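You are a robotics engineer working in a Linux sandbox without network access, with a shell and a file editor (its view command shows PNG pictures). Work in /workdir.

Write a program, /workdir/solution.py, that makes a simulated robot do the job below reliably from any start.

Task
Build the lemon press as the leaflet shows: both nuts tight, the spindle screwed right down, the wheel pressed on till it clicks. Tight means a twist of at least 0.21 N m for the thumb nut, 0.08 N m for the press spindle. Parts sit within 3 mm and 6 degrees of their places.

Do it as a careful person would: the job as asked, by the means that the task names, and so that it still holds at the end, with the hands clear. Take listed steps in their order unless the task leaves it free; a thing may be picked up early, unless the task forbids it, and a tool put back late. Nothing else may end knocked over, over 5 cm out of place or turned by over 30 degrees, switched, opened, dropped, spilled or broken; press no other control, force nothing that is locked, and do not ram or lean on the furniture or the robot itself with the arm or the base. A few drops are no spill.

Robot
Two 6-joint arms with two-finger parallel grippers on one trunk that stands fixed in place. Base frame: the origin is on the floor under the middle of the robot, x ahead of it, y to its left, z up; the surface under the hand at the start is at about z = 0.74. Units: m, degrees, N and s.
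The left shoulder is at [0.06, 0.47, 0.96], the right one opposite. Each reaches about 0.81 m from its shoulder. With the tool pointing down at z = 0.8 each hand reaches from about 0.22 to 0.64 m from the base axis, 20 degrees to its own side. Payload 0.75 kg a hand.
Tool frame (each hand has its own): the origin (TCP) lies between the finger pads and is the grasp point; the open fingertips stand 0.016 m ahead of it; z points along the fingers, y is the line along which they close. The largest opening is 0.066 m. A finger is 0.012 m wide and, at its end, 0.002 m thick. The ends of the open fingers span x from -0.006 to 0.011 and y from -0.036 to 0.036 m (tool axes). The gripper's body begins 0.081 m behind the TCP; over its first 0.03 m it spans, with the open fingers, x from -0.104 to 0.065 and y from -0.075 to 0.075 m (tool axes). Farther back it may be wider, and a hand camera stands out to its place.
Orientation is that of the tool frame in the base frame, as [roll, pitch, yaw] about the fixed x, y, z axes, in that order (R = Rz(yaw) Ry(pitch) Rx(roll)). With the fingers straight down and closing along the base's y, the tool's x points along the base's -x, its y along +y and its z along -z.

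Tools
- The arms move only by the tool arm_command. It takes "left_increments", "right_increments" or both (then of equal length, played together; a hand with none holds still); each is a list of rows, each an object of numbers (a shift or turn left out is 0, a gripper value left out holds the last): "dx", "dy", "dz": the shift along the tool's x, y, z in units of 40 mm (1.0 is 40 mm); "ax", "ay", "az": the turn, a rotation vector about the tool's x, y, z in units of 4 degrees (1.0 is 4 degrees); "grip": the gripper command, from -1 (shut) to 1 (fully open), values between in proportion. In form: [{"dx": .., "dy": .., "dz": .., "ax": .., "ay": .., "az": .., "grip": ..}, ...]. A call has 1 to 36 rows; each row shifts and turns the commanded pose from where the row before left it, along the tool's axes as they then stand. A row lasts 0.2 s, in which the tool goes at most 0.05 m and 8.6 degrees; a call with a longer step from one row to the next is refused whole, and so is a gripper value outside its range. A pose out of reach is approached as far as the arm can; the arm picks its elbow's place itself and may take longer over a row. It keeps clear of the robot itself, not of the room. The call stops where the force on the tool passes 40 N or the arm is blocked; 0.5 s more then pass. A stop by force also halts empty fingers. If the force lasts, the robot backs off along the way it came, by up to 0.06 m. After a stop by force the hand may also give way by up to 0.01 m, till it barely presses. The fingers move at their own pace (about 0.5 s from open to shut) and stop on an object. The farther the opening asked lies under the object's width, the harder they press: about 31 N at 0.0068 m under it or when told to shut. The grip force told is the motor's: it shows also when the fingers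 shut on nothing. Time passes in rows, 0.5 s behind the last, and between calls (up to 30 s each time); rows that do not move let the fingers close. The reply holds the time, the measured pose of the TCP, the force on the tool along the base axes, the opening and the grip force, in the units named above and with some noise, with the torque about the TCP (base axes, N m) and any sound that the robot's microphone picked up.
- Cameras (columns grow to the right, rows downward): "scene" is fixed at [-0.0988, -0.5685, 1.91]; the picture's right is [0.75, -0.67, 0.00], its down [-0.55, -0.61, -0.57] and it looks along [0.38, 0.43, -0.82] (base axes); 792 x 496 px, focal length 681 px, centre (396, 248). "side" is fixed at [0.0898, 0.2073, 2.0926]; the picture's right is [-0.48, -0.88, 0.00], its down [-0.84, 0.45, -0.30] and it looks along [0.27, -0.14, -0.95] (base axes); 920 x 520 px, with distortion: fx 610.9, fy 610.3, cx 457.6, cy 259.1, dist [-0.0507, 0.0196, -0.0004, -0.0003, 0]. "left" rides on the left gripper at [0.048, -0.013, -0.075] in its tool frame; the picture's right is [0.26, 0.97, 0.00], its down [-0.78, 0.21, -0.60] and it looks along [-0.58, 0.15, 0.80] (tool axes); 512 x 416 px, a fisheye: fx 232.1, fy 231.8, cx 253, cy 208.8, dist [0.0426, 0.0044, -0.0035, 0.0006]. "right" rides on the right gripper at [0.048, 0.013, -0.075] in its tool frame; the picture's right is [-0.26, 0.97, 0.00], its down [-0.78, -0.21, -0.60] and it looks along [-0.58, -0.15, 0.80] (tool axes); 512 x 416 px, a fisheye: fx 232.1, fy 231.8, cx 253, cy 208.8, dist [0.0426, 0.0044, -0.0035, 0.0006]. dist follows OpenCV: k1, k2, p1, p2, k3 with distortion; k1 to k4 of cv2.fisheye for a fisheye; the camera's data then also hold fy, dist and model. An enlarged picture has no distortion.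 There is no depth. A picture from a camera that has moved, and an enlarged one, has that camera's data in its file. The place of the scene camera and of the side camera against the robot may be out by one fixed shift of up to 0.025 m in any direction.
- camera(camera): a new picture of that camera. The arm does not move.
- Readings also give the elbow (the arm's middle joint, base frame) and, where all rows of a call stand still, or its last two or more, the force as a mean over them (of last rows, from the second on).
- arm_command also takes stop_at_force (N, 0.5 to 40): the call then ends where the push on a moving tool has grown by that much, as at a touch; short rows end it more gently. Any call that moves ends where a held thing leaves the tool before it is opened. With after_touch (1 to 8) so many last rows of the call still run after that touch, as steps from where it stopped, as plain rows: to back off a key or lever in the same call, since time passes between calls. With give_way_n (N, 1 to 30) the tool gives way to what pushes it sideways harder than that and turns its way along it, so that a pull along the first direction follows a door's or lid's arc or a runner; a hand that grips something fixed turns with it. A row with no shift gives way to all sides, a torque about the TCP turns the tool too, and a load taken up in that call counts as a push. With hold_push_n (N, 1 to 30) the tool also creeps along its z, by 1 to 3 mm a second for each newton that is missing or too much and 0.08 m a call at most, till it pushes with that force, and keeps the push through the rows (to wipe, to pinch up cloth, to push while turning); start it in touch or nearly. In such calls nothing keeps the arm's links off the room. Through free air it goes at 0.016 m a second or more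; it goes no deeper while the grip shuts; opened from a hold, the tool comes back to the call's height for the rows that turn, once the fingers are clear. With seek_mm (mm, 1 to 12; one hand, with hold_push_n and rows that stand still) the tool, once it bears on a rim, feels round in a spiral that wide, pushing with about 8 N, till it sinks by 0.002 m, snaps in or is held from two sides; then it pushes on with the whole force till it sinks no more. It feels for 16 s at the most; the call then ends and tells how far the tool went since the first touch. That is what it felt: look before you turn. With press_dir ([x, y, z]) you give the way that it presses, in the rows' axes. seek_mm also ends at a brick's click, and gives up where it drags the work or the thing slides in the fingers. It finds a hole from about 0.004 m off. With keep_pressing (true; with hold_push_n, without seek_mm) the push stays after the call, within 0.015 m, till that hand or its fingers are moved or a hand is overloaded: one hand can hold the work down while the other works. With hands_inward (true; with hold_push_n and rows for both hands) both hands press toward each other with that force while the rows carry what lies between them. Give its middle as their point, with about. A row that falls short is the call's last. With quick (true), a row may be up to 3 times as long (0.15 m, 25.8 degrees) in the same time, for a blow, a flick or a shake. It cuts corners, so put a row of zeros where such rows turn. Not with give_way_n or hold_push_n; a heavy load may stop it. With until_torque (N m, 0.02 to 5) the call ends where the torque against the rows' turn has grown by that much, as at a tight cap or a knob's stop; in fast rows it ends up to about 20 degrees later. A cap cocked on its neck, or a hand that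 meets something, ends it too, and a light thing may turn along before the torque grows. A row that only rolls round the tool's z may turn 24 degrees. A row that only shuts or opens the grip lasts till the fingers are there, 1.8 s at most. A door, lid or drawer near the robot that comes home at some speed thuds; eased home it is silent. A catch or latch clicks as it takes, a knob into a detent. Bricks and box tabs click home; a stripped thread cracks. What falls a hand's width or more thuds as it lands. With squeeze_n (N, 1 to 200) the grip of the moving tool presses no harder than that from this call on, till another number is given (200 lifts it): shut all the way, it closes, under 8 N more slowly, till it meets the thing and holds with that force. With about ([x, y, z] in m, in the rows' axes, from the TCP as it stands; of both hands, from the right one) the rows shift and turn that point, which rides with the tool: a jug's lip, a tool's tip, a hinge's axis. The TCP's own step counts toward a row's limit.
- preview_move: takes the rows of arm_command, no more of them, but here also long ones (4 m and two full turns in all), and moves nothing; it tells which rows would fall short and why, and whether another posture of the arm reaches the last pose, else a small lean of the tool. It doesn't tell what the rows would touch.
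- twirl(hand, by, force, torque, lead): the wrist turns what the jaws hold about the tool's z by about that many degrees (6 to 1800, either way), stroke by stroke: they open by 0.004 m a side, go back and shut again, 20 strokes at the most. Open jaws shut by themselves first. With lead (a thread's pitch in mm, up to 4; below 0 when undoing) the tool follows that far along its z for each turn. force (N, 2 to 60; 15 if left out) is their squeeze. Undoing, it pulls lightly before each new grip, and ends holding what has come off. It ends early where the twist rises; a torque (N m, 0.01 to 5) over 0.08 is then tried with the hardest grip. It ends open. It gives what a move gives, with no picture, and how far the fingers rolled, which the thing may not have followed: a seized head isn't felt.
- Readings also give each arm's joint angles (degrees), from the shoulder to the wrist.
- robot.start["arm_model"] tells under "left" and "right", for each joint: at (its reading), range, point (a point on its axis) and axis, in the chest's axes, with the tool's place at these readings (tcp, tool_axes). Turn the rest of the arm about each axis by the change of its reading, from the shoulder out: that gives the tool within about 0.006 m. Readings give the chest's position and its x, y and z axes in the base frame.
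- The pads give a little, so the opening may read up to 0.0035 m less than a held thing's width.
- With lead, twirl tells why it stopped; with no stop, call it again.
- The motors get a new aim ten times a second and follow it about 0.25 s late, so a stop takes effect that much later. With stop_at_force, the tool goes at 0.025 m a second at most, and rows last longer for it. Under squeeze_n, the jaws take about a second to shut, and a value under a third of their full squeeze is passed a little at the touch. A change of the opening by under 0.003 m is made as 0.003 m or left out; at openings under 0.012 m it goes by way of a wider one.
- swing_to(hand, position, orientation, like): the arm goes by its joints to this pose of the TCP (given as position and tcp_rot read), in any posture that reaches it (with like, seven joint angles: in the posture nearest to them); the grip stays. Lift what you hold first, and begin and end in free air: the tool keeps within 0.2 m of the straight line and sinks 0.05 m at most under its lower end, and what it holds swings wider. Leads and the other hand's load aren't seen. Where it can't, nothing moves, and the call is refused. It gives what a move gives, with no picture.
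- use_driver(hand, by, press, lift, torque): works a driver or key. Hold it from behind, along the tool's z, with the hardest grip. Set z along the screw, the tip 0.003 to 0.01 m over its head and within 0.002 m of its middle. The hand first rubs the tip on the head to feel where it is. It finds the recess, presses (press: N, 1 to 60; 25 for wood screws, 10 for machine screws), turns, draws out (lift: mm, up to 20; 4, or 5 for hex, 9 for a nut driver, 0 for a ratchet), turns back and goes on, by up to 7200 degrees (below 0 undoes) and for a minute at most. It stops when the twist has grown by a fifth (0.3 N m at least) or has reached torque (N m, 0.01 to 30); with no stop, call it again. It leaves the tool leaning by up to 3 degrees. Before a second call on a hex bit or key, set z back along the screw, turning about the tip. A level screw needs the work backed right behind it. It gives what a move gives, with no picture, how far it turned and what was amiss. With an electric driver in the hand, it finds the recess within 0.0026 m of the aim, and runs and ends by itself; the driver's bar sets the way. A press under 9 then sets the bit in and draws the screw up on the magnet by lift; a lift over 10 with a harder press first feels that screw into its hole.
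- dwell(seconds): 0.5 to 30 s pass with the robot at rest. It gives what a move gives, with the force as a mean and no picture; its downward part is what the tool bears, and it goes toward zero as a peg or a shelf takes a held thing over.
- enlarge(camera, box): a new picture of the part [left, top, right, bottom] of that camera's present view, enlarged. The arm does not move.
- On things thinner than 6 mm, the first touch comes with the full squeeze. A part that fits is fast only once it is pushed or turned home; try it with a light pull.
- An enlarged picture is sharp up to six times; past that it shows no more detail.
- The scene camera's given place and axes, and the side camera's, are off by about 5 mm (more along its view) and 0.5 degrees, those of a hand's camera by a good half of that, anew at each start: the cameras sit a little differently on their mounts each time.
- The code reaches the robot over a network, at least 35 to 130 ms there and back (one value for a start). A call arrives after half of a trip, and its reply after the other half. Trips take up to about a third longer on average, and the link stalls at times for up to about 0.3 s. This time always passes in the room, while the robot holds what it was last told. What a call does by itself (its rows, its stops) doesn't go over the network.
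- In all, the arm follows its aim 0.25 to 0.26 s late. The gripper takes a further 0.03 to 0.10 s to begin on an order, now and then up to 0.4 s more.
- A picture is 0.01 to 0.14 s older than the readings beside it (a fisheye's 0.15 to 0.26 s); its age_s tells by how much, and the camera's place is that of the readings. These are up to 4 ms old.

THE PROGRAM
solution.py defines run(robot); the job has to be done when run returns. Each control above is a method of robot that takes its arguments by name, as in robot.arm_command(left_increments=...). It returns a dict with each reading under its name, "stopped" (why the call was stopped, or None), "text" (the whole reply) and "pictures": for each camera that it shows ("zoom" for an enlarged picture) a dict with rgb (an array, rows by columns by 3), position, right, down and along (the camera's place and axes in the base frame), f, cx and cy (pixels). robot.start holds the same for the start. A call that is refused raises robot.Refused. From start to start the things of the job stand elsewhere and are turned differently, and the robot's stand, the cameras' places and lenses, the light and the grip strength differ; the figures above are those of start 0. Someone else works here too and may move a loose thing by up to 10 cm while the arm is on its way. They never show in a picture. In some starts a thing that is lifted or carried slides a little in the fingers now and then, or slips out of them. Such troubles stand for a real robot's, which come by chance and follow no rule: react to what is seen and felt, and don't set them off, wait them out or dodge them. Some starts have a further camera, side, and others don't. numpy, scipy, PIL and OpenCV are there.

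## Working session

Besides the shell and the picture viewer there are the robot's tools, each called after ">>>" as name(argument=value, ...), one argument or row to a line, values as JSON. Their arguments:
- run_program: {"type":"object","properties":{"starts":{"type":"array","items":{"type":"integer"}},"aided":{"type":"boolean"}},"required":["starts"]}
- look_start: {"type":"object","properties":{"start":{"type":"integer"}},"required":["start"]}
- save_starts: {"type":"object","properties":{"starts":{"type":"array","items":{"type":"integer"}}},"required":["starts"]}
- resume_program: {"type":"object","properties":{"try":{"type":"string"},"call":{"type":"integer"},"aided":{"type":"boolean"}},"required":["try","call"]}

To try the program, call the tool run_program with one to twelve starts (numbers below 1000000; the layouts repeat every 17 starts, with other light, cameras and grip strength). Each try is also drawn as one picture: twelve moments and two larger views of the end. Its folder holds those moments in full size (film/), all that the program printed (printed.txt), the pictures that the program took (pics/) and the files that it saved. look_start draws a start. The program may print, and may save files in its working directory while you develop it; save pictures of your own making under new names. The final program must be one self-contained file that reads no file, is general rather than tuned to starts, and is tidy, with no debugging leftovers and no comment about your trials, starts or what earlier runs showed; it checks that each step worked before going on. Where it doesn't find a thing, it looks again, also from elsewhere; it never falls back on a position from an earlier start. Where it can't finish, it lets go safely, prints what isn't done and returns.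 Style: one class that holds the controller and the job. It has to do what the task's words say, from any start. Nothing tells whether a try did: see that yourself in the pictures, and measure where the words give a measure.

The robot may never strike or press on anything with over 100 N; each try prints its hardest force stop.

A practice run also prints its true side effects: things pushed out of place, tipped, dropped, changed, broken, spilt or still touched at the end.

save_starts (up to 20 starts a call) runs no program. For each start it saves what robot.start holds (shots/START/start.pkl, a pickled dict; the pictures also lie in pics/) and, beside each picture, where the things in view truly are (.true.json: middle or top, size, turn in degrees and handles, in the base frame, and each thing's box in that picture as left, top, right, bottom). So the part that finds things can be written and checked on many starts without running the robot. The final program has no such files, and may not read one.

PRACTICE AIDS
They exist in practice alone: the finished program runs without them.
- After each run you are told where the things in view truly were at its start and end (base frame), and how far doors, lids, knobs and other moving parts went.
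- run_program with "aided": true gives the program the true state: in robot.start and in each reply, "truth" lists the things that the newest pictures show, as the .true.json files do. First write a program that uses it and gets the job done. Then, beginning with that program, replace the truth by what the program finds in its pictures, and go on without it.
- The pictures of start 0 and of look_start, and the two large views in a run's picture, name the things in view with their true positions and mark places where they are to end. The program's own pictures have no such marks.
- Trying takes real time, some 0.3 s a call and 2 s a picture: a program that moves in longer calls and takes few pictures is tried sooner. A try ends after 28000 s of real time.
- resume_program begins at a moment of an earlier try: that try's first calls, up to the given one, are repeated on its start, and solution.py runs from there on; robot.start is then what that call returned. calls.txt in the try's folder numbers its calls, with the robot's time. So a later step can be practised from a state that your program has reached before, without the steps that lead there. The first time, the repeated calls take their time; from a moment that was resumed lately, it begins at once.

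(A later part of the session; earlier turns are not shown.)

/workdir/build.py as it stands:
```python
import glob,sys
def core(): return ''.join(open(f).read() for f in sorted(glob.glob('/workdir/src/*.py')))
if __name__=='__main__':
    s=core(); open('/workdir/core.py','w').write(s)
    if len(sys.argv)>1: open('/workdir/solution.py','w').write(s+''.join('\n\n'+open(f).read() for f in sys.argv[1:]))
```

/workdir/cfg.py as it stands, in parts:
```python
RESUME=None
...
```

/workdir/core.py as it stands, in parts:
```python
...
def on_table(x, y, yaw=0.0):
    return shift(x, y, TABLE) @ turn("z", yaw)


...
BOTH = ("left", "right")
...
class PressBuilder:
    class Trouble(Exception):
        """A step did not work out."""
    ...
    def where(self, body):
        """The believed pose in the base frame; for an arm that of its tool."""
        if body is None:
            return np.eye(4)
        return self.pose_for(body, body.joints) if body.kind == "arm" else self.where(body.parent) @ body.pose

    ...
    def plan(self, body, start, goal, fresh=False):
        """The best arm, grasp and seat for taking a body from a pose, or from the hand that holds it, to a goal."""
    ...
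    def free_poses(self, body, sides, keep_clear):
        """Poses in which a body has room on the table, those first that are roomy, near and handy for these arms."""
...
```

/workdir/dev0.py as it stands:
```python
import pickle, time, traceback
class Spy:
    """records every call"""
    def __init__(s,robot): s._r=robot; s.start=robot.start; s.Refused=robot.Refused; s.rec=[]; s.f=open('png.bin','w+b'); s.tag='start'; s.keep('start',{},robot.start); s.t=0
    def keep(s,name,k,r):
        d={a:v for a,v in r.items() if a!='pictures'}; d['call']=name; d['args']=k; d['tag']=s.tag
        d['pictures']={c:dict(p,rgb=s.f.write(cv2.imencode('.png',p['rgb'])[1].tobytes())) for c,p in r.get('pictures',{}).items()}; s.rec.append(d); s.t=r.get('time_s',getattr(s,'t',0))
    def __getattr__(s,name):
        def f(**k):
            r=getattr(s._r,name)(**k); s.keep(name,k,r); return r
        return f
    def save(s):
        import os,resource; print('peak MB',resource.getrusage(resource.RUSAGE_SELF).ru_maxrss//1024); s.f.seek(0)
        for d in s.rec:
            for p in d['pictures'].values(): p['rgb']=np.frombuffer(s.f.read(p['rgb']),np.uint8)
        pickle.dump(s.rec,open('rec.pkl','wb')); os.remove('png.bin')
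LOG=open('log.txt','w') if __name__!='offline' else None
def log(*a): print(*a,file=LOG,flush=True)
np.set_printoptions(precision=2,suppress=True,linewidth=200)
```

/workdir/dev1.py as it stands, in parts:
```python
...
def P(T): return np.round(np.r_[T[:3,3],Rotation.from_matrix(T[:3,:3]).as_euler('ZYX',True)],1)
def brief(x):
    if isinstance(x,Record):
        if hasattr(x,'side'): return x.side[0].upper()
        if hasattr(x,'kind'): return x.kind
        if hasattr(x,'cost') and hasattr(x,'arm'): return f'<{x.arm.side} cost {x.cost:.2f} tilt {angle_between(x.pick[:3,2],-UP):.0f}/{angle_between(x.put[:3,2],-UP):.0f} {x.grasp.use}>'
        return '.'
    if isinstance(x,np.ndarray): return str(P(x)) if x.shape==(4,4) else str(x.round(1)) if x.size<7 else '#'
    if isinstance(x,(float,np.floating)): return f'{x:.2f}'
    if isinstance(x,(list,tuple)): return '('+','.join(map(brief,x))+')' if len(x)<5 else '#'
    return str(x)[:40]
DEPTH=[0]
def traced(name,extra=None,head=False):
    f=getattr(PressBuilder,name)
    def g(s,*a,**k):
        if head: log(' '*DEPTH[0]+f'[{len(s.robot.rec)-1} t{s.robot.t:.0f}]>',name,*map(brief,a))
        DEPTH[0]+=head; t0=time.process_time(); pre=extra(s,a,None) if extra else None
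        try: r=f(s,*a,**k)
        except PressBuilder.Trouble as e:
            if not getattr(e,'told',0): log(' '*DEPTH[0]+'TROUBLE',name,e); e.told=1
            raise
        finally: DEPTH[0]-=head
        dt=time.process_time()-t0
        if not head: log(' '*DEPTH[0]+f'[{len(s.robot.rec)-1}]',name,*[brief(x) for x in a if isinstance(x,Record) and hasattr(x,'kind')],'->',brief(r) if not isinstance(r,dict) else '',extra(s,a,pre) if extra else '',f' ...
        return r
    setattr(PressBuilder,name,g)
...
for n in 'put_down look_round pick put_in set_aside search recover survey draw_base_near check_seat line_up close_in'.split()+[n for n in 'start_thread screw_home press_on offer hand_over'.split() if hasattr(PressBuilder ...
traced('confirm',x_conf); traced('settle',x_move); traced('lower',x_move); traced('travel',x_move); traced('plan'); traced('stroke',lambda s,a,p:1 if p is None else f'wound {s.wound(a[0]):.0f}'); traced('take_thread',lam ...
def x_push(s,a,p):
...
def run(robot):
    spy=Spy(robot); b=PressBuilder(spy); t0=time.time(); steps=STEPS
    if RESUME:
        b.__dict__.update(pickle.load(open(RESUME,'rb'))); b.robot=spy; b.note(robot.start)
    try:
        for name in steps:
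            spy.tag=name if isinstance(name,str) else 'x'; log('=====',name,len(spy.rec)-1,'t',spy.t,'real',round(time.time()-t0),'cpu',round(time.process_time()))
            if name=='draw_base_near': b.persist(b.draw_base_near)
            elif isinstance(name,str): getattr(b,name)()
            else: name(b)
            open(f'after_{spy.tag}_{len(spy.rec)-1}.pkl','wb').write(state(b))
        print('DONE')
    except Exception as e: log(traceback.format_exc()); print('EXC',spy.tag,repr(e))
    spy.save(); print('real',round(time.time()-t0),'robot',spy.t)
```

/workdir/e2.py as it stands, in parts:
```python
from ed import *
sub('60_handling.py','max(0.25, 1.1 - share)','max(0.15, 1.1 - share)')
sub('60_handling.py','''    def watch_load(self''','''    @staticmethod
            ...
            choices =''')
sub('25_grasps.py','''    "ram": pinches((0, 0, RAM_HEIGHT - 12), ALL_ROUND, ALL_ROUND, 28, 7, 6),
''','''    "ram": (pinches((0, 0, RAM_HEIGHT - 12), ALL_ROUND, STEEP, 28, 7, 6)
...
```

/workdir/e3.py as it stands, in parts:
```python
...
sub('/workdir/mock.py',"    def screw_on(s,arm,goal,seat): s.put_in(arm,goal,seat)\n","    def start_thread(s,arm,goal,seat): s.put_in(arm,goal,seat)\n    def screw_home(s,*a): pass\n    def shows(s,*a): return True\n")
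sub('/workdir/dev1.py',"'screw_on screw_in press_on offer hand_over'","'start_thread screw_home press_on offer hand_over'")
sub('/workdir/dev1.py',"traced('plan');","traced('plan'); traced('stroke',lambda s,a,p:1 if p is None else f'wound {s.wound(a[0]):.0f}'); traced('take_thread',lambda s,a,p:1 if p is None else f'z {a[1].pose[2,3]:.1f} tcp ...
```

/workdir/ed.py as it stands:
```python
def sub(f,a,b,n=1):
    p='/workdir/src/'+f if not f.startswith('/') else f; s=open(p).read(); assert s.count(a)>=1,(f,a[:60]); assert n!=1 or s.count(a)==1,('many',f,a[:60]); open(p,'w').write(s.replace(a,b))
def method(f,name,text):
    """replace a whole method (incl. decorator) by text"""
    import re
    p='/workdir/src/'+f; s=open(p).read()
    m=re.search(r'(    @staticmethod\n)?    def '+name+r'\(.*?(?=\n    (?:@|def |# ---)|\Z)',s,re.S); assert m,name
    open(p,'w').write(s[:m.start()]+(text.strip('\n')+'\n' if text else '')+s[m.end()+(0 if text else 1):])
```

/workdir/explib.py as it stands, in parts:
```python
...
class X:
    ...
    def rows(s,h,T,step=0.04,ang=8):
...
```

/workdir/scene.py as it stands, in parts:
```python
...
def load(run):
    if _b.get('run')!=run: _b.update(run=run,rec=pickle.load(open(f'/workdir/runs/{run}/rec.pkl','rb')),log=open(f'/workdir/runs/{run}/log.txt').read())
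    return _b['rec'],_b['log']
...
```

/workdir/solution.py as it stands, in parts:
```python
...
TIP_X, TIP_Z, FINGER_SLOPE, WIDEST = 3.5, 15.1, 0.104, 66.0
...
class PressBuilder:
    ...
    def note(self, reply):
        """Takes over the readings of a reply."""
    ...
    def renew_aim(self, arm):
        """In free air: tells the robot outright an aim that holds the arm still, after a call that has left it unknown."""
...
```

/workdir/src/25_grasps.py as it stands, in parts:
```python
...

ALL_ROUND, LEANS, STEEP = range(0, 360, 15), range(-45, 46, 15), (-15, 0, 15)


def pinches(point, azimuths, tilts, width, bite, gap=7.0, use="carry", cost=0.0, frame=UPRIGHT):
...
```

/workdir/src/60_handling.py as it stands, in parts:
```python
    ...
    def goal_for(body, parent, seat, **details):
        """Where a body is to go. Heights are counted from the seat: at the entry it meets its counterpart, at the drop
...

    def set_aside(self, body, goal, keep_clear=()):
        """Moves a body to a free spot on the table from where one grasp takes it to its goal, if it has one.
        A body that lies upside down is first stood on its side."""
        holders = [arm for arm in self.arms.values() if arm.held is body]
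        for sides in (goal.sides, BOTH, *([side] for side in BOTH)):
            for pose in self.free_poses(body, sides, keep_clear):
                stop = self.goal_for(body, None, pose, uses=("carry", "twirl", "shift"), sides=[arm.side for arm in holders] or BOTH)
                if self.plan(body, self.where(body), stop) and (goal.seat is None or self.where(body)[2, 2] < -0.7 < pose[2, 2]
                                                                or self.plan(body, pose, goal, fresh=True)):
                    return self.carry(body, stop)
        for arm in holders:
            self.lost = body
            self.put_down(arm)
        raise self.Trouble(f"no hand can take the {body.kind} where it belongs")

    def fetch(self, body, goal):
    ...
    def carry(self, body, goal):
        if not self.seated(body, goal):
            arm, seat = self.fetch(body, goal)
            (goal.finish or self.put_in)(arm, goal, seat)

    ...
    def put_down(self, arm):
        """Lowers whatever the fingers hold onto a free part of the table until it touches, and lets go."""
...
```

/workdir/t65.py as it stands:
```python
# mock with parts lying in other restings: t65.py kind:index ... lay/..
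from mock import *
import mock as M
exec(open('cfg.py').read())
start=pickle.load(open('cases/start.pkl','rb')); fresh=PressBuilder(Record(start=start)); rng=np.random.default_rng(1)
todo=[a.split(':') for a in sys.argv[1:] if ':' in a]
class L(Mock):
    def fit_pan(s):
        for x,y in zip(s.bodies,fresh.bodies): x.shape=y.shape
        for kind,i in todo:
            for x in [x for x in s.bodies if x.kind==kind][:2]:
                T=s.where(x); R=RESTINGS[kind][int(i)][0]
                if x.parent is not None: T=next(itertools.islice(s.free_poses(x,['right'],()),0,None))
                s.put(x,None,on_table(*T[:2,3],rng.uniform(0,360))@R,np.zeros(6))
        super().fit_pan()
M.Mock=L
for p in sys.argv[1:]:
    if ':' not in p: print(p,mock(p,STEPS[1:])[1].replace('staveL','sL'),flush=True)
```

```bash
cd /workdir && export OMP_NUM_THREADS=1 && python3 - <<'E'
from ed import *
method('60_handling.py','set_aside','''    def set_aside(self, body, goal, keep_clear=()):
        """Moves a body to a free spot on the table from where one grasp takes it to its goal, if it has one.
        For a body that is upside down, it is enough if that grasp sets it upright."""
        holders = [arm for arm in self.arms.values() if arm.held is body]
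        for sides in (goal.sides, BOTH, *([side] for side in BOTH)):
            for pose in self.free_poses(body, sides, keep_clear):
                stop = self.goal_for(body, None, pose, uses=ON_TABLE, sides=[arm.side for arm in holders] or BOTH)
                onward = goal if self.where(body)[2, 2] > -0.7 else self.goal_for(body, None, on_table(*pose[:2, 3], 0), uses=ON_TABLE)
                if self.plan(body, self.where(body), stop) and (goal.seat is None or self.plan(body, pose, onward, fresh=True)):
                    return self.carry(body, stop)
        for arm in holders:
            self.lost = body
            self.put_down(arm)
        raise self.Trouble(f"no hand can take the {body.kind} where it belongs")
''')
sub('25_grasps.py','''ALL_ROUND, LEANS, STEEP = range(0, 360, 15), range(-45, 46, 15), (-15, 0, 15)
''','''ALL_ROUND, LEANS, STEEP = range(0, 360, 15), range(-45, 46, 15), (-15, 0, 15)
ON_TABLE = "carry", "twirl", "shift"
''')
E
(python3 t65.py nut:1 lay/{0,1,2,3}.pkl > v/o1.txt 2>&1 & sleep 1; python3 t65.py nut:2 lay/{4,5,6,16}.pkl > v/o2.txt 2>&1; wait); cat v/o1.txt v/o2.txt | cut -c1-520
```

```text
lay/0.pkl t660 looks186 cpu29 nutL0>0t nutR0>0t panR15>15 BASE(368,32,-90;front 278) sssssssssshoopL0>0 ramL0>0 tubeR45>45 tubeR15>15 beamR15>15 nutL50>42t nutL40>50t nutL0>0 nutR50>42t nutR42>50t nutR0>0 spindleR1 spindleL45>0 wheelR15>15
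lay/1.pkl t735 looks198 cpu42 nutL0>0t nutR0>0t panR0>0 BASE(340,16,-90;front 246) sssssssssshoopL0>0 ramL0>0 tubeR30>30 tubeR15>15 beamR15>15 nutL50>42t nutL40>50t nutL0>0 nutR50>42t nutR40>50t nutR0>0 spindleR32>19t spindleR1 spindleL45>0 wheelR15>15
lay/2.pkl t656 looks186 cpu32 nutL0>0t nutR0>0t panR15>15 BASE(332,56,-90;front 238) sssssssssshoopL0>0 ramL15>15 tubeR45>45 tubeR15>15 beamR15>15 nutL50>42t nutL40>50t nutL0>0 nutR50>40t nutR40>50t nutR0>0 spindleR1 spindleL45>0 wheelR15>15
lay/3.pkl t658 looks186 cpu54 nutL0>0t nutR0>0t panR0>0 BASE(324,8,-90;front 230) sssssssssshoopL0>0 ramL0>0 tubeR30>30 tubeR30>30 beamR0>0 nutL50>40t nutL40>50t nutL0>0 nutR50>40t nutR40>50t nutR0>0 spindleR15 spindleL45>0 wheelR0>0
lay/4.pkl t667 looks186 cpu36 nutL42>50t nutR42>50t panR0>0t panR15>15 BASE(376,36,-90;front 286) sssssssssshoopL0>0 ramL0>0 tubeR45>45 tubeR30>30 beamR15>15 nutL0>0 nutR50>40t nutR42>50t nutR0>0 spindleR1 spindleL45>0 wheelR15>15
lay/5.pkl t576 looks168 cpu33 nutL42>42t nutR40>50t panR15>15 BASE(340,28,-90;front 246) sssssssssshoopL0>0 ramL0>0 tubeR30>30 tubeR30>30 beamR15>15 nutL40>50t nutL0>0 nutR0>0 spindleR3 spindleL45>0 wheelR15>15
lay/6.pkl t643 looks180 cpu28 nutL42>40t nutR42>50t panR0>0 BASE(352,-12,-90;front 286) sL15>15 sL15>15 ssssssL15>15 sL30>30 sL15>15 hoopL0>0 ramL15>15 tubeR30>30 tubeR15>15 beamR0>0 nutL42>50t nutL0>0 nutR50>40t nutR40>50t nutR0>0 spindleR1 spindleL45>0 wheelR0>0
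lay/16.pkl t692 looks186 cpu38 nutL42>50t nutR40>50t panR0>0 BASE(332,12,-90;front 238) sssssssssshoopL0>0 ramL0>0 tubeR30>30 tubeR15>15 beamR0>0 nutL0>0 nutR50>42t nutR42>50t nutR0>0 spindleR37>21t spindleR1 spindleL45>0 wheelR15>15
```

```bash
cd /workdir && export OMP_NUM_THREADS=1 && cat cfg.py && cat > drops.py <<'E'
# dev only: opens the fingers in mid-carry, to practise recovery
import zlib
_travel=PressBuilder.travel; _get=Spy.__getattr__; PLAN={}
def spy_get(s,name):
    f=_get(s,name)
    if name!='arm_command' or not s.__dict__.get('inject'): return f
    def g(**k):
        side,row,opening=s.inject; s.inject=None; rows=[dict(r) for r in k[side+'_increments']]
        row=min(row,len(rows)-1); rows=(rows+[{'dx':0.}]*3)[:row+3]
        rows[row]['grip']=min(1,2*opening/WIDEST-1); rows[row+2]['grip']=-1.; log('INJECT row',row,'of',len(k[side+'_increments']))
        r=f(**{side+'_increments':rows}); r['stopped']='injected drop'; s.rec[-1]['stopped']=r['stopped']; return r
    return g
Spy.__getattr__=spy_get
def travel(s,arm,goal,opening=None):
    if not PLAN:
        rng=PLAN['rng']=np.random.default_rng(zlib.crc32(str(s.robot.start['left_force']+s.robot.start['right_position']).encode()))
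        for kind in rng.choice(DROP_KINDS,DROPS,replace=False): PLAN[str(kind)]=[int(rng.integers(dict(stave=10,tube=2,spindle=2).get(kind,1)))]
        PLAN['nut']=[int(rng.integers(2)),int(rng.integers(3,5))]; log('DROPS',PLAN); PLAN['n']={}
    if arm.held and getattr(arm,'fresh',0):
        arm.fresh=0; kind=arm.held.kind; n=PLAN['n'][kind]=PLAN['n'].get(kind,-1)+1
        if n in PLAN.get(kind,()):
            rng=PLAN['rng']; s.renew_aim(arm); s.robot.inject=(arm.side,int(rng.integers(2,6) if rng.random()<.7 else rng.integers(2,16)),arm.opening+9); log('DROP',kind)
    return _travel(s,arm,goal,opening)
PressBuilder.travel=travel
_pick=PressBuilder.pick
def pick(s,arm,*a): _pick(s,arm,*a); arm.fresh=1
PressBuilder.pick=pick
DROP_KINDS=['pan','stave','hoop','ram','tube','beam','spindle','wheel']; DROPS=4
E
python3 - <<'E'
s=open('/workdir/dev1.py').read()
s=s.replace("""        b.__dict__.update(pickle.load(open(RESUME,'rb'))); b.robot=spy; b.note(robot.start)
""","""        fresh=b.bodies; b.__dict__.update(pickle.load(open(RESUME,'rb'))); b.robot=spy; b.note(robot.start)
        for x,y in zip(b.bodies,fresh): x.shape=y.shape
""")
s=s.replace("""def brief(x):""","""def brief(x):""").replace("traced('plan');","traced('plan',quiet=True);").replace("def traced(name,extra=None,head=False):","def traced(name,extra=None,head=False,quiet=False):").replace("        if not head: log(","        if not head and not(quiet and r is None): log(")
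open('/workdir/dev1.py','w').write(s)
E
python3 build.py dev0.py dev1.py drops.py cfg.py && python3 -c "import ast;ast.parse(open('solution.py').read())"
```

```text
RESUME=None
STEPS='survey fit_pan fit_staves fit_hoop fit_ram fit_tubes fit_beam fit_nuts fit_spindle fit_wheel stand_down'.split()
```

>>> run_program(
  starts=[68,69,70,71,72,73,74,75,76,78],
)

```text
start 68: the program ran to its end; ended at 1592 s after 1058 calls; force stops 0; side effects: none; picture: runs/022_start68/film.png
truly, at the start (base frame, m): press base middle [0.472, -0.002, 0.808], turned -91.0 degrees; juice pan middle [0.352, -0.215, 0.75], turned -93.0 degrees; stave middle [0.392, 0.359, 0.777], turned -98.0 degrees; stave middle [0.388, 0.325, 0.777], turned -98.0 degrees; stave middle [0.383, 0.292, 0.777], turned -98.0 degrees; stave middle [0.378, 0.258, 0.777], turned -98.0 degrees; stave middle [0.374, 0.224, 0.777], turned -98.0 degrees; stave middle [0.444, 0.352, 0.777], turned -98.0 degrees; stave middle [0.439, 0.318, 0.777], turned -98.0 degrees; stave middle [0.434, 0.285, 0.777], turned -98.0 degrees; stave middle [0.43, 0.251, 0.777], turned -98.0 degrees; stave middle [0.425, 0.217, 0.777], turned -98.0 degrees; spacer tube middle [0.652, -0.284, 0.792], turned -102.0 degrees; spacer tube middle [0.641, -0.338, 0.792], turned -102.0 degrees; hoop middle [0.54, 0.234, 0.747], turned -82.0 degrees; press ram middle [0.586, 0.357, 0.774], turned 172.0 degrees
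truly, at the end (base frame, m): press base middle [0.376, 0.033, 0.808], turned -89.0 degrees; juice pan middle [0.362, 0.033, 0.762], turned -89.0 degrees; stave middle [0.408, 0.01, 0.788], turned -125.0 degrees; stave middle [0.389, -0.005, 0.788], turned -161.0 degrees; stave middle [0.364, -0.005, 0.788], turned -17.0 degrees; stave middle [0.344, 0.009, 0.788], turned -52.0 degrees; stave middle [0.336, 0.032, 0.788], turned -89.0 degrees; stave middle [0.343, 0.056, 0.788], turned -125.0 degrees; stave middle [0.362, 0.071, 0.788], turned -161.0 degrees; stave middle [0.387, 0.071, 0.788], turned -17.0 degrees; stave middle [0.408, 0.057, 0.788], turned -53.0 degrees; stave middle [0.416, 0.034, 0.788], turned -89.0 degrees; spacer tube middle [0.375, 0.126, 0.798], turned -28.0 degrees; spacer tube middle [0.377, -0.06, 0.798], turned -60.0 degrees; hoop middle [0.377, 0.033, 0.815], turned -109.0 degrees; press ram middle [0.376, 0.032, 0.802], turned 128.0 degrees
DONE
peak MB 275
real 1744 robot 1591.5

start 69: the program ran to its end; ended at 1558 s after 1063 calls; force stops 0; side effects: none; picture: runs/022_start69/film.png
truly, at the start (base frame, m): press base middle [0.467, 0.124, 0.808], turned -87.0 degrees; juice pan middle [0.346, -0.124, 0.75], turned 103.0 degrees; stave middle [0.296, 0.436, 0.777], turned -94.0 degrees; stave middle [0.294, 0.402, 0.777], turned -94.0 degrees; stave middle [0.292, 0.368, 0.777], turned -94.0 degrees; stave middle [0.289, 0.334, 0.777], turned -94.0 degrees; stave middle [0.287, 0.3, 0.777], turned -94.0 degrees; stave middle [0.348, 0.432, 0.777], turned -94.0 degrees; stave middle [0.346, 0.398, 0.777], turned -94.0 degrees; stave middle [0.344, 0.364, 0.777], turned -94.0 degrees; stave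 middle [0.341, 0.33, 0.777], turned -94.0 degrees; stave middle [0.339, 0.297, 0.777], turned -94.0 degrees; spacer tube middle [0.591, -0.131, 0.792], turned -89.0 degrees; spacer tube middle [0.592, -0.186, 0.792], turned -89.0 degrees; hoop middle [0.483, 0.375, 0.747], turned -80.0 degrees; press ram middle [0.625, 0.464, 0.774], turned 156.0 degrees
truly, at the end (base frame, m): press base middle [0.328, 0.017, 0.808], turned -91.0 degrees; juice pan middle [0.316, 0.017, 0.762], turned -91.0 degrees; stave middle [0.361, -0.007, 0.788], turned -127.0 degrees; stave middle [0.34, -0.021, 0.788], turned -163.0 degrees; stave middle [0.315, -0.02, 0.788], turned -19.0 degrees; stave middle [0.296, -0.005, 0.788], turned -56.0 degrees; stave middle [0.289, 0.018, 0.788], turned -92.0 degrees; stave middle [0.297, 0.041, 0.788], turned -128.0 degrees; stave middle [0.317, 0.054, 0.788], turned -163.0 degrees; stave middle [0.341, 0.054, 0.788], turned -19.0 degrees; stave middle [0.361, 0.04, 0.788], turned -54.0 degrees; stave middle [0.368, 0.016, 0.788], turned -91.0 degrees; spacer tube middle [0.33, 0.111, 0.798], turned -61.0 degrees; spacer tube middle [0.326, -0.075, 0.798], turned -61.0 degrees; hoop middle [0.33, 0.015, 0.816], turned -119.0 degrees; press ram middle [0.33, 0.015, 0.802], turned 99.0 degrees
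EXC fit_spindle Trouble('the spindle cannot be found')
peak MB 279
real 1815 robot 1558.2

start 70: the program ran to its end; ended at 444 s after 284 calls; force stops 0; side effects: none; picture: runs/022_start70/film.png
truly, at the start (base frame, m): press base middle [0.478, 0.066, 0.808], turned -92.0 degrees; juice pan middle [0.385, -0.155, 0.75], turned -89.0 degrees; stave middle [0.289, 0.386, 0.777], turned -76.0 degrees; stave middle [0.298, 0.353, 0.777], turned -76.0 degrees; stave middle [0.306, 0.32, 0.777], turned -76.0 degrees; stave middle [0.314, 0.287, 0.777], turned -76.0 degrees; stave middle [0.323, 0.254, 0.777], turned -76.0 degrees; stave middle [0.34, 0.399, 0.777], turned -76.0 degrees; stave middle [0.348, 0.366, 0.777], turned -76.0 degrees; stave middle [0.356, 0.333, 0.777], turned -76.0 degrees; stave middle [0.365, 0.3, 0.777], turned -76.0 degrees; stave middle [0.373, 0.267, 0.777], turned -76.0 degrees; spacer tube middle [0.595, -0.161, 0.792], turned -82.0 degrees; spacer tube middle [0.602, -0.216, 0.792], turned -82.0 degrees; hoop middle [0.488, 0.328, 0.747], turned -37.0 degrees; press ram middle [0.631, 0.422, 0.774], turned 47.0 degrees
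truly, at the end (base frame, m): press base middle [0.333, 0.058, 0.808], turned -90.0 degrees; juice pan middle [0.321, 0.059, 0.762], turned -90.0 degrees; stave middle [0.285, 0.388, 0.778], turned -77.0 degrees; stave middle [0.295, 0.352, 0.777], turned -76.0 degrees; stave middle [0.306, 0.32, 0.777], turned -76.0 degrees; stave middle [0.314, 0.287, 0.777], turned -76.0 degrees; stave middle [0.323, 0.254, 0.777], turned -76.0 degrees; stave middle [0.34, 0.399, 0.777], turned -76.0 degrees; stave middle [0.348, 0.365, 0.777], turned -76.0 degrees; stave middle [0.316, 0.351, 0.763], turned 13.0 degrees; stave middle [0.367, 0.082, 0.788], turned -54.0 degrees; stave middle [0.374, 0.058, 0.788], turned -90.0 degrees; spacer tube middle [0.595, -0.161, 0.792], turned -82.0 degrees; spacer tube middle [0.602, -0.216, 0.792], turned -82.0 degrees; hoop middle [0.488, 0.328, 0.747], turned -37.0 degrees; press ram middle [0.631, 0.422, 0.774], turned 47.0 degrees
EXC fit_staves Trouble('the stave cannot be found')
peak MB 281
real 596 robot 443.6

start 71: the simulator could not run this start; take another

start 72: the simulator could not run this start; take another

start 73: the program ran to its end; ended at 595 s after 414 calls; force stops 0; side effects: none; picture: runs/022_start73/film.png
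truly, at the start (base frame, m): press base middle [0.446, 0.052, 0.808], turned -87.0 degrees; juice pan middle [0.362, -0.186, 0.75], turned -92.0 degrees; stave middle [0.354, 0.379, 0.777], turned -90.0 degrees; stave middle [0.354, 0.345, 0.777], turned -90.0 degrees; stave middle [0.354, 0.311, 0.777], turned -90.0 degrees; stave middle [0.354, 0.277, 0.777], turned -90.0 degrees; stave middle [0.354, 0.243, 0.777], turned -90.0 degrees; stave middle [0.406, 0.379, 0.777], turned -90.0 degrees; stave middle [0.406, 0.345, 0.777], turned -90.0 degrees; stave middle [0.406, 0.311, 0.777], turned -90.0 degrees; stave middle [0.406, 0.277, 0.777], turned -90.0 degrees; stave middle [0.406, 0.243, 0.777], turned -90.0 degrees; spacer tube middle [0.666, -0.169, 0.792], turned -90.0 degrees; spacer tube middle [0.666, -0.224, 0.792], turned -90.0 degrees; hoop middle [0.506, 0.256, 0.747], turned 83.0 degrees; press ram middle [0.567, 0.447, 0.774], turned 46.0 degrees
truly, at the end (base frame, m): press base middle [0.333, 0.026, 0.808], turned -90.0 degrees; juice pan middle [0.32, 0.026, 0.762], turned -90.0 degrees; stave middle [0.354, 0.379, 0.777], turned -91.0 degrees; stave middle [0.304, 0.322, 0.744], turned -55.0 degrees; stave middle [0.32, -0.012, 0.788], turned -19.0 degrees; stave middle [0.3, 0.003, 0.788], turned -54.0 degrees; stave middle [0.293, 0.026, 0.788], turned -91.0 degrees; stave middle [0.3, 0.05, 0.788], turned -126.0 degrees; stave middle [0.321, 0.064, 0.788], turned -163.0 degrees; stave middle [0.346, 0.064, 0.788], turned -19.0 degrees; stave middle [0.366, 0.049, 0.788], turned -54.0 degrees; stave middle [0.373, 0.025, 0.788], turned -90.0 degrees; spacer tube middle [0.666, -0.169, 0.792], turned -90.0 degrees; spacer tube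 middle [0.666, -0.224, 0.792], turned -90.0 degrees; hoop middle [0.506, 0.256, 0.747], turned 83.0 degrees; press ram middle [0.567, 0.447, 0.774], turned 46.0 degrees
EXC fit_staves Trouble('no hand can take the stave where it belongs')
peak MB 263
real 1226 robot 594.7

start 74: the simulator could not run this start; take another

start 75: the program ran to its end; ended at 674 s after 460 calls; force stops 0; side effects: none; picture: runs/022_start75/film.png
truly, at the start (base frame, m): press base middle [0.5, 0.007, 0.808], turned -97.0 degrees; juice pan middle [0.376, -0.239, 0.75], turned 91.0 degrees; stave middle [0.375, 0.343, 0.777], turned -88.0 degrees; stave middle [0.377, 0.309, 0.777], turned -88.0 degrees; stave middle [0.378, 0.276, 0.777], turned -88.0 degrees; stave middle [0.379, 0.242, 0.777], turned -88.0 degrees; stave middle [0.381, 0.208, 0.777], turned -88.0 degrees; stave middle [0.427, 0.345, 0.777], turned -88.0 degrees; stave middle [0.429, 0.311, 0.777], turned -88.0 degrees; stave middle [0.43, 0.278, 0.777], turned -88.0 degrees; stave middle [0.431, 0.244, 0.777], turned -88.0 degrees; stave middle [0.432, 0.21, 0.777], turned -88.0 degrees; spacer tube middle [0.71, -0.204, 0.792], turned -104.0 degrees; spacer tube middle [0.697, -0.257, 0.792], turned -104.0 degrees; hoop middle [0.551, 0.238, 0.747], turned -83.0 degrees; press ram middle [0.622, 0.36, 0.774], turned -75.0 degrees
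truly, at the end (base frame, m): press base middle [0.379, 0.042, 0.808], turned -89.0 degrees; juice pan middle [0.366, 0.041, 0.762], turned -89.0 degrees; stave middle [0.397, 0.313, 0.791], turned -91.0 degrees; stave middle [0.392, 0.004, 0.788], turned 19.0 degrees; stave middle [0.368, 0.003, 0.788], turned -17.0 degrees; stave middle [0.348, 0.018, 0.788], turned -53.0 degrees; stave middle [0.339, 0.041, 0.788], turned -89.0 degrees; stave middle [0.346, 0.064, 0.788], turned -125.0 degrees; stave middle [0.366, 0.079, 0.788], turned 19.0 degrees; stave middle [0.391, 0.08, 0.788], turned -17.0 degrees; stave middle [0.412, 0.066, 0.788], turned -53.0 degrees; stave middle [0.419, 0.043, 0.788], turned -89.0 degrees; spacer tube middle [0.71, -0.204, 0.792], turned -104.0 degrees; spacer tube middle [0.697, -0.257, 0.792], turned -104.0 degrees; hoop middle [0.551, 0.238, 0.747], turned -83.0 degrees; press ram middle [0.622, 0.36, 0.774], turned -75.0 degrees
EXC fit_staves Trouble('the stave cannot be found')
peak MB 263
real 754 robot 674.4

start 76: the program ran to its end; ended at 501 s after 288 calls; force stops 0; side effects: none; picture: runs/022_start76/film.png
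truly, at the start (base frame, m): press base middle [0.461, 0.17, 0.808], turned -105.0 degrees; juice pan middle [0.347, -0.054, 0.75], turned 91.0 degrees; stave middle [0.295, 0.481, 0.777], turned -79.0 degrees; stave middle [0.302, 0.447, 0.777], turned -79.0 degrees; stave middle [0.308, 0.414, 0.777], turned -79.0 degrees; stave middle [0.315, 0.38, 0.777], turned -79.0 degrees; stave middle [0.321, 0.347, 0.777], turned -79.0 degrees; stave middle [0.346, 0.491, 0.777], turned -79.0 degrees; stave middle [0.353, 0.457, 0.777], turned -79.0 degrees; stave middle [0.359, 0.424, 0.777], turned -79.0 degrees; stave middle [0.366, 0.39, 0.777], turned -79.0 degrees; stave middle [0.372, 0.357, 0.777], turned -79.0 degrees; spacer tube middle [0.601, -0.063, 0.792], turned -87.0 degrees; spacer tube middle [0.605, -0.118, 0.792], turned -87.0 degrees; hoop middle [0.491, 0.394, 0.747], turned -77.0 degrees; press ram middle [0.573, 0.517, 0.774], turned -55.0 degrees
truly, at the end (base frame, m): press base middle [0.331, 0.015, 0.808], turned -91.0 degrees; juice pan middle [0.318, 0.016, 0.762], turned -91.0 degrees; stave middle [0.295, 0.481, 0.777], turned -79.0 degrees; stave middle [0.302, 0.447, 0.777], turned -79.0 degrees; stave middle [0.308, 0.414, 0.777], turned -79.0 degrees; stave middle [0.315, 0.38, 0.777], turned -79.0 degrees; stave middle [0.321, 0.347, 0.777], turned -79.0 degrees; stave middle [0.346, 0.49, 0.777], turned -79.0 degrees; stave middle [0.353, 0.457, 0.777], turned -79.0 degrees; stave middle [0.359, 0.424, 0.777], turned -79.0 degrees; stave middle [0.422, 0.381, 0.753], turned -79.0 degrees; stave middle [0.371, 0.015, 0.788], turned -91.0 degrees; spacer tube middle [0.601, -0.063, 0.792], turned -87.0 degrees; spacer tube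 middle [0.605, -0.118, 0.792], turned -87.0 degrees; hoop middle [0.491, 0.394, 0.747], turned -77.0 degrees; press ram middle [0.573, 0.517, 0.774], turned -55.0 degrees
EXC fit_staves Trouble('the stave cannot be found')
peak MB 269
real 618 robot 500.5

start 78: the program ran to its end; ended at 662 s after 459 calls; force stops 0; side effects: none; picture: runs/022_start78/film.png
truly, at the start (base frame, m): press base middle [0.469, -0.024, 0.808], turned -85.0 degrees; juice pan middle [0.363, -0.296, 0.75], turned -9.0 degrees; stave middle [0.302, 0.31, 0.777], turned -88.0 degrees; stave middle [0.303, 0.276, 0.777], turned -88.0 degrees; stave middle [0.304, 0.242, 0.777], turned -88.0 degrees; stave middle [0.305, 0.208, 0.777], turned -88.0 degrees; stave middle [0.307, 0.174, 0.777], turned -88.0 degrees; stave middle [0.354, 0.312, 0.777], turned -88.0 degrees; stave middle [0.355, 0.278, 0.777], turned -88.0 degrees; stave middle [0.356, 0.244, 0.777], turned -88.0 degrees; stave middle [0.357, 0.21, 0.777], turned -88.0 degrees; stave middle [0.359, 0.176, 0.777], turned -88.0 degrees; spacer tube middle [0.595, -0.249, 0.792], turned -90.0 degrees; spacer tube middle [0.594, -0.304, 0.792], turned -90.0 degrees; hoop middle [0.5, 0.178, 0.747], turned -103.0 degrees; press ram middle [0.671, 0.284, 0.774], turned 153.0 degrees
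truly, at the end (base frame, m): press base middle [0.332, 0.005, 0.808], turned -89.0 degrees; juice pan middle [0.319, 0.005, 0.762], turned -90.0 degrees; stave middle [0.276, 0.387, 0.744], turned 67.0 degrees; stave middle [0.345, -0.032, 0.788], turned 18.0 degrees; stave middle [0.319, -0.032, 0.788], turned -18.0 degrees; stave middle [0.3, -0.018, 0.788], turned -54.0 degrees; stave middle [0.292, 0.005, 0.788], turned -90.0 degrees; stave middle [0.299, 0.029, 0.788], turned -126.0 degrees; stave middle [0.32, 0.043, 0.788], turned 17.0 degrees; stave middle [0.344, 0.044, 0.788], turned -18.0 degrees; stave middle [0.364, 0.029, 0.788], turned -54.0 degrees; stave middle [0.372, 0.005, 0.788], turned -90.0 degrees; spacer tube middle [0.595, -0.249, 0.792], turned -90.0 degrees; spacer tube middle [0.594, -0.304, 0.792], turned -90.0 degrees; hoop middle [0.5, 0.178, 0.747], turned -103.0 degrees; press ram middle [0.671, 0.284, 0.774], turned 153.0 degrees
EXC fit_staves Trouble('no hand can take the stave where it belongs')
peak MB 274
real 1040 robot 662.0
```

```bash
cd /workdir && ls && wc -l src/*.py
```

```text
aims.py
an.py
build.py
case.py
cases
cfg.py
core.py
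core_bg.py
dev0.py
dev1.py
dims.py
drops.py
e1.py
e2.py
e3.py
e4.py
ed.py
exp1.py
exp2.py
exp3.py
exp4.py
exp5.py
exp6.py
exp7.py
exp8.py
explib.py
final.py
kin.py
lay
log.txt
m2.sh
mock.py
mont.py
off.py
off_bg.py
pics
plot.py
replay.py
runs
scene.py
shots
show.py
solution.py
src
src_020
src_021
start0
t1.py
t10.py
t11.py
t12.py
t13.py
t14.py
t15.py
t16.py
t17.py
t18.py
t19.py
t2.py
t20.py
t21.py
t22.py
t23.py
t24.py
t25.py
t26.py
t27.py
t27bg.py
t28.py
t29.py
t3.py
t30.py
t31.py
t32.py
t33.py
t34.py
t35.py
t36.py
t37.py
t38.py
t39.py
t4.py
t40.py
t41.py
t42.py
t43.py
t44.py
t45.py
t46.py
t47.py
t48.py
t49.py
t5.py
t50.py
t51.py
t52.py
t53.py
t54.py
t55.py
t6.py
t60.py
t61.py
t62.py
t63.py
t64.py
t65.py
t7.py
t8.py
t9.py
top.py
txt.py
v
   148 src/10_geometry.py
   304 src/20_shapes.py
    50 src/25_grasps.py
   161 src/30_belief.py
   189 src/40_vision.py
   206 src/45_find.py
   146 src/50_motion.py
   215 src/55_plan.py
   306 src/60_handling.py
    97 src/65_screw.py
   284 src/70_job.py
  2106 total
```

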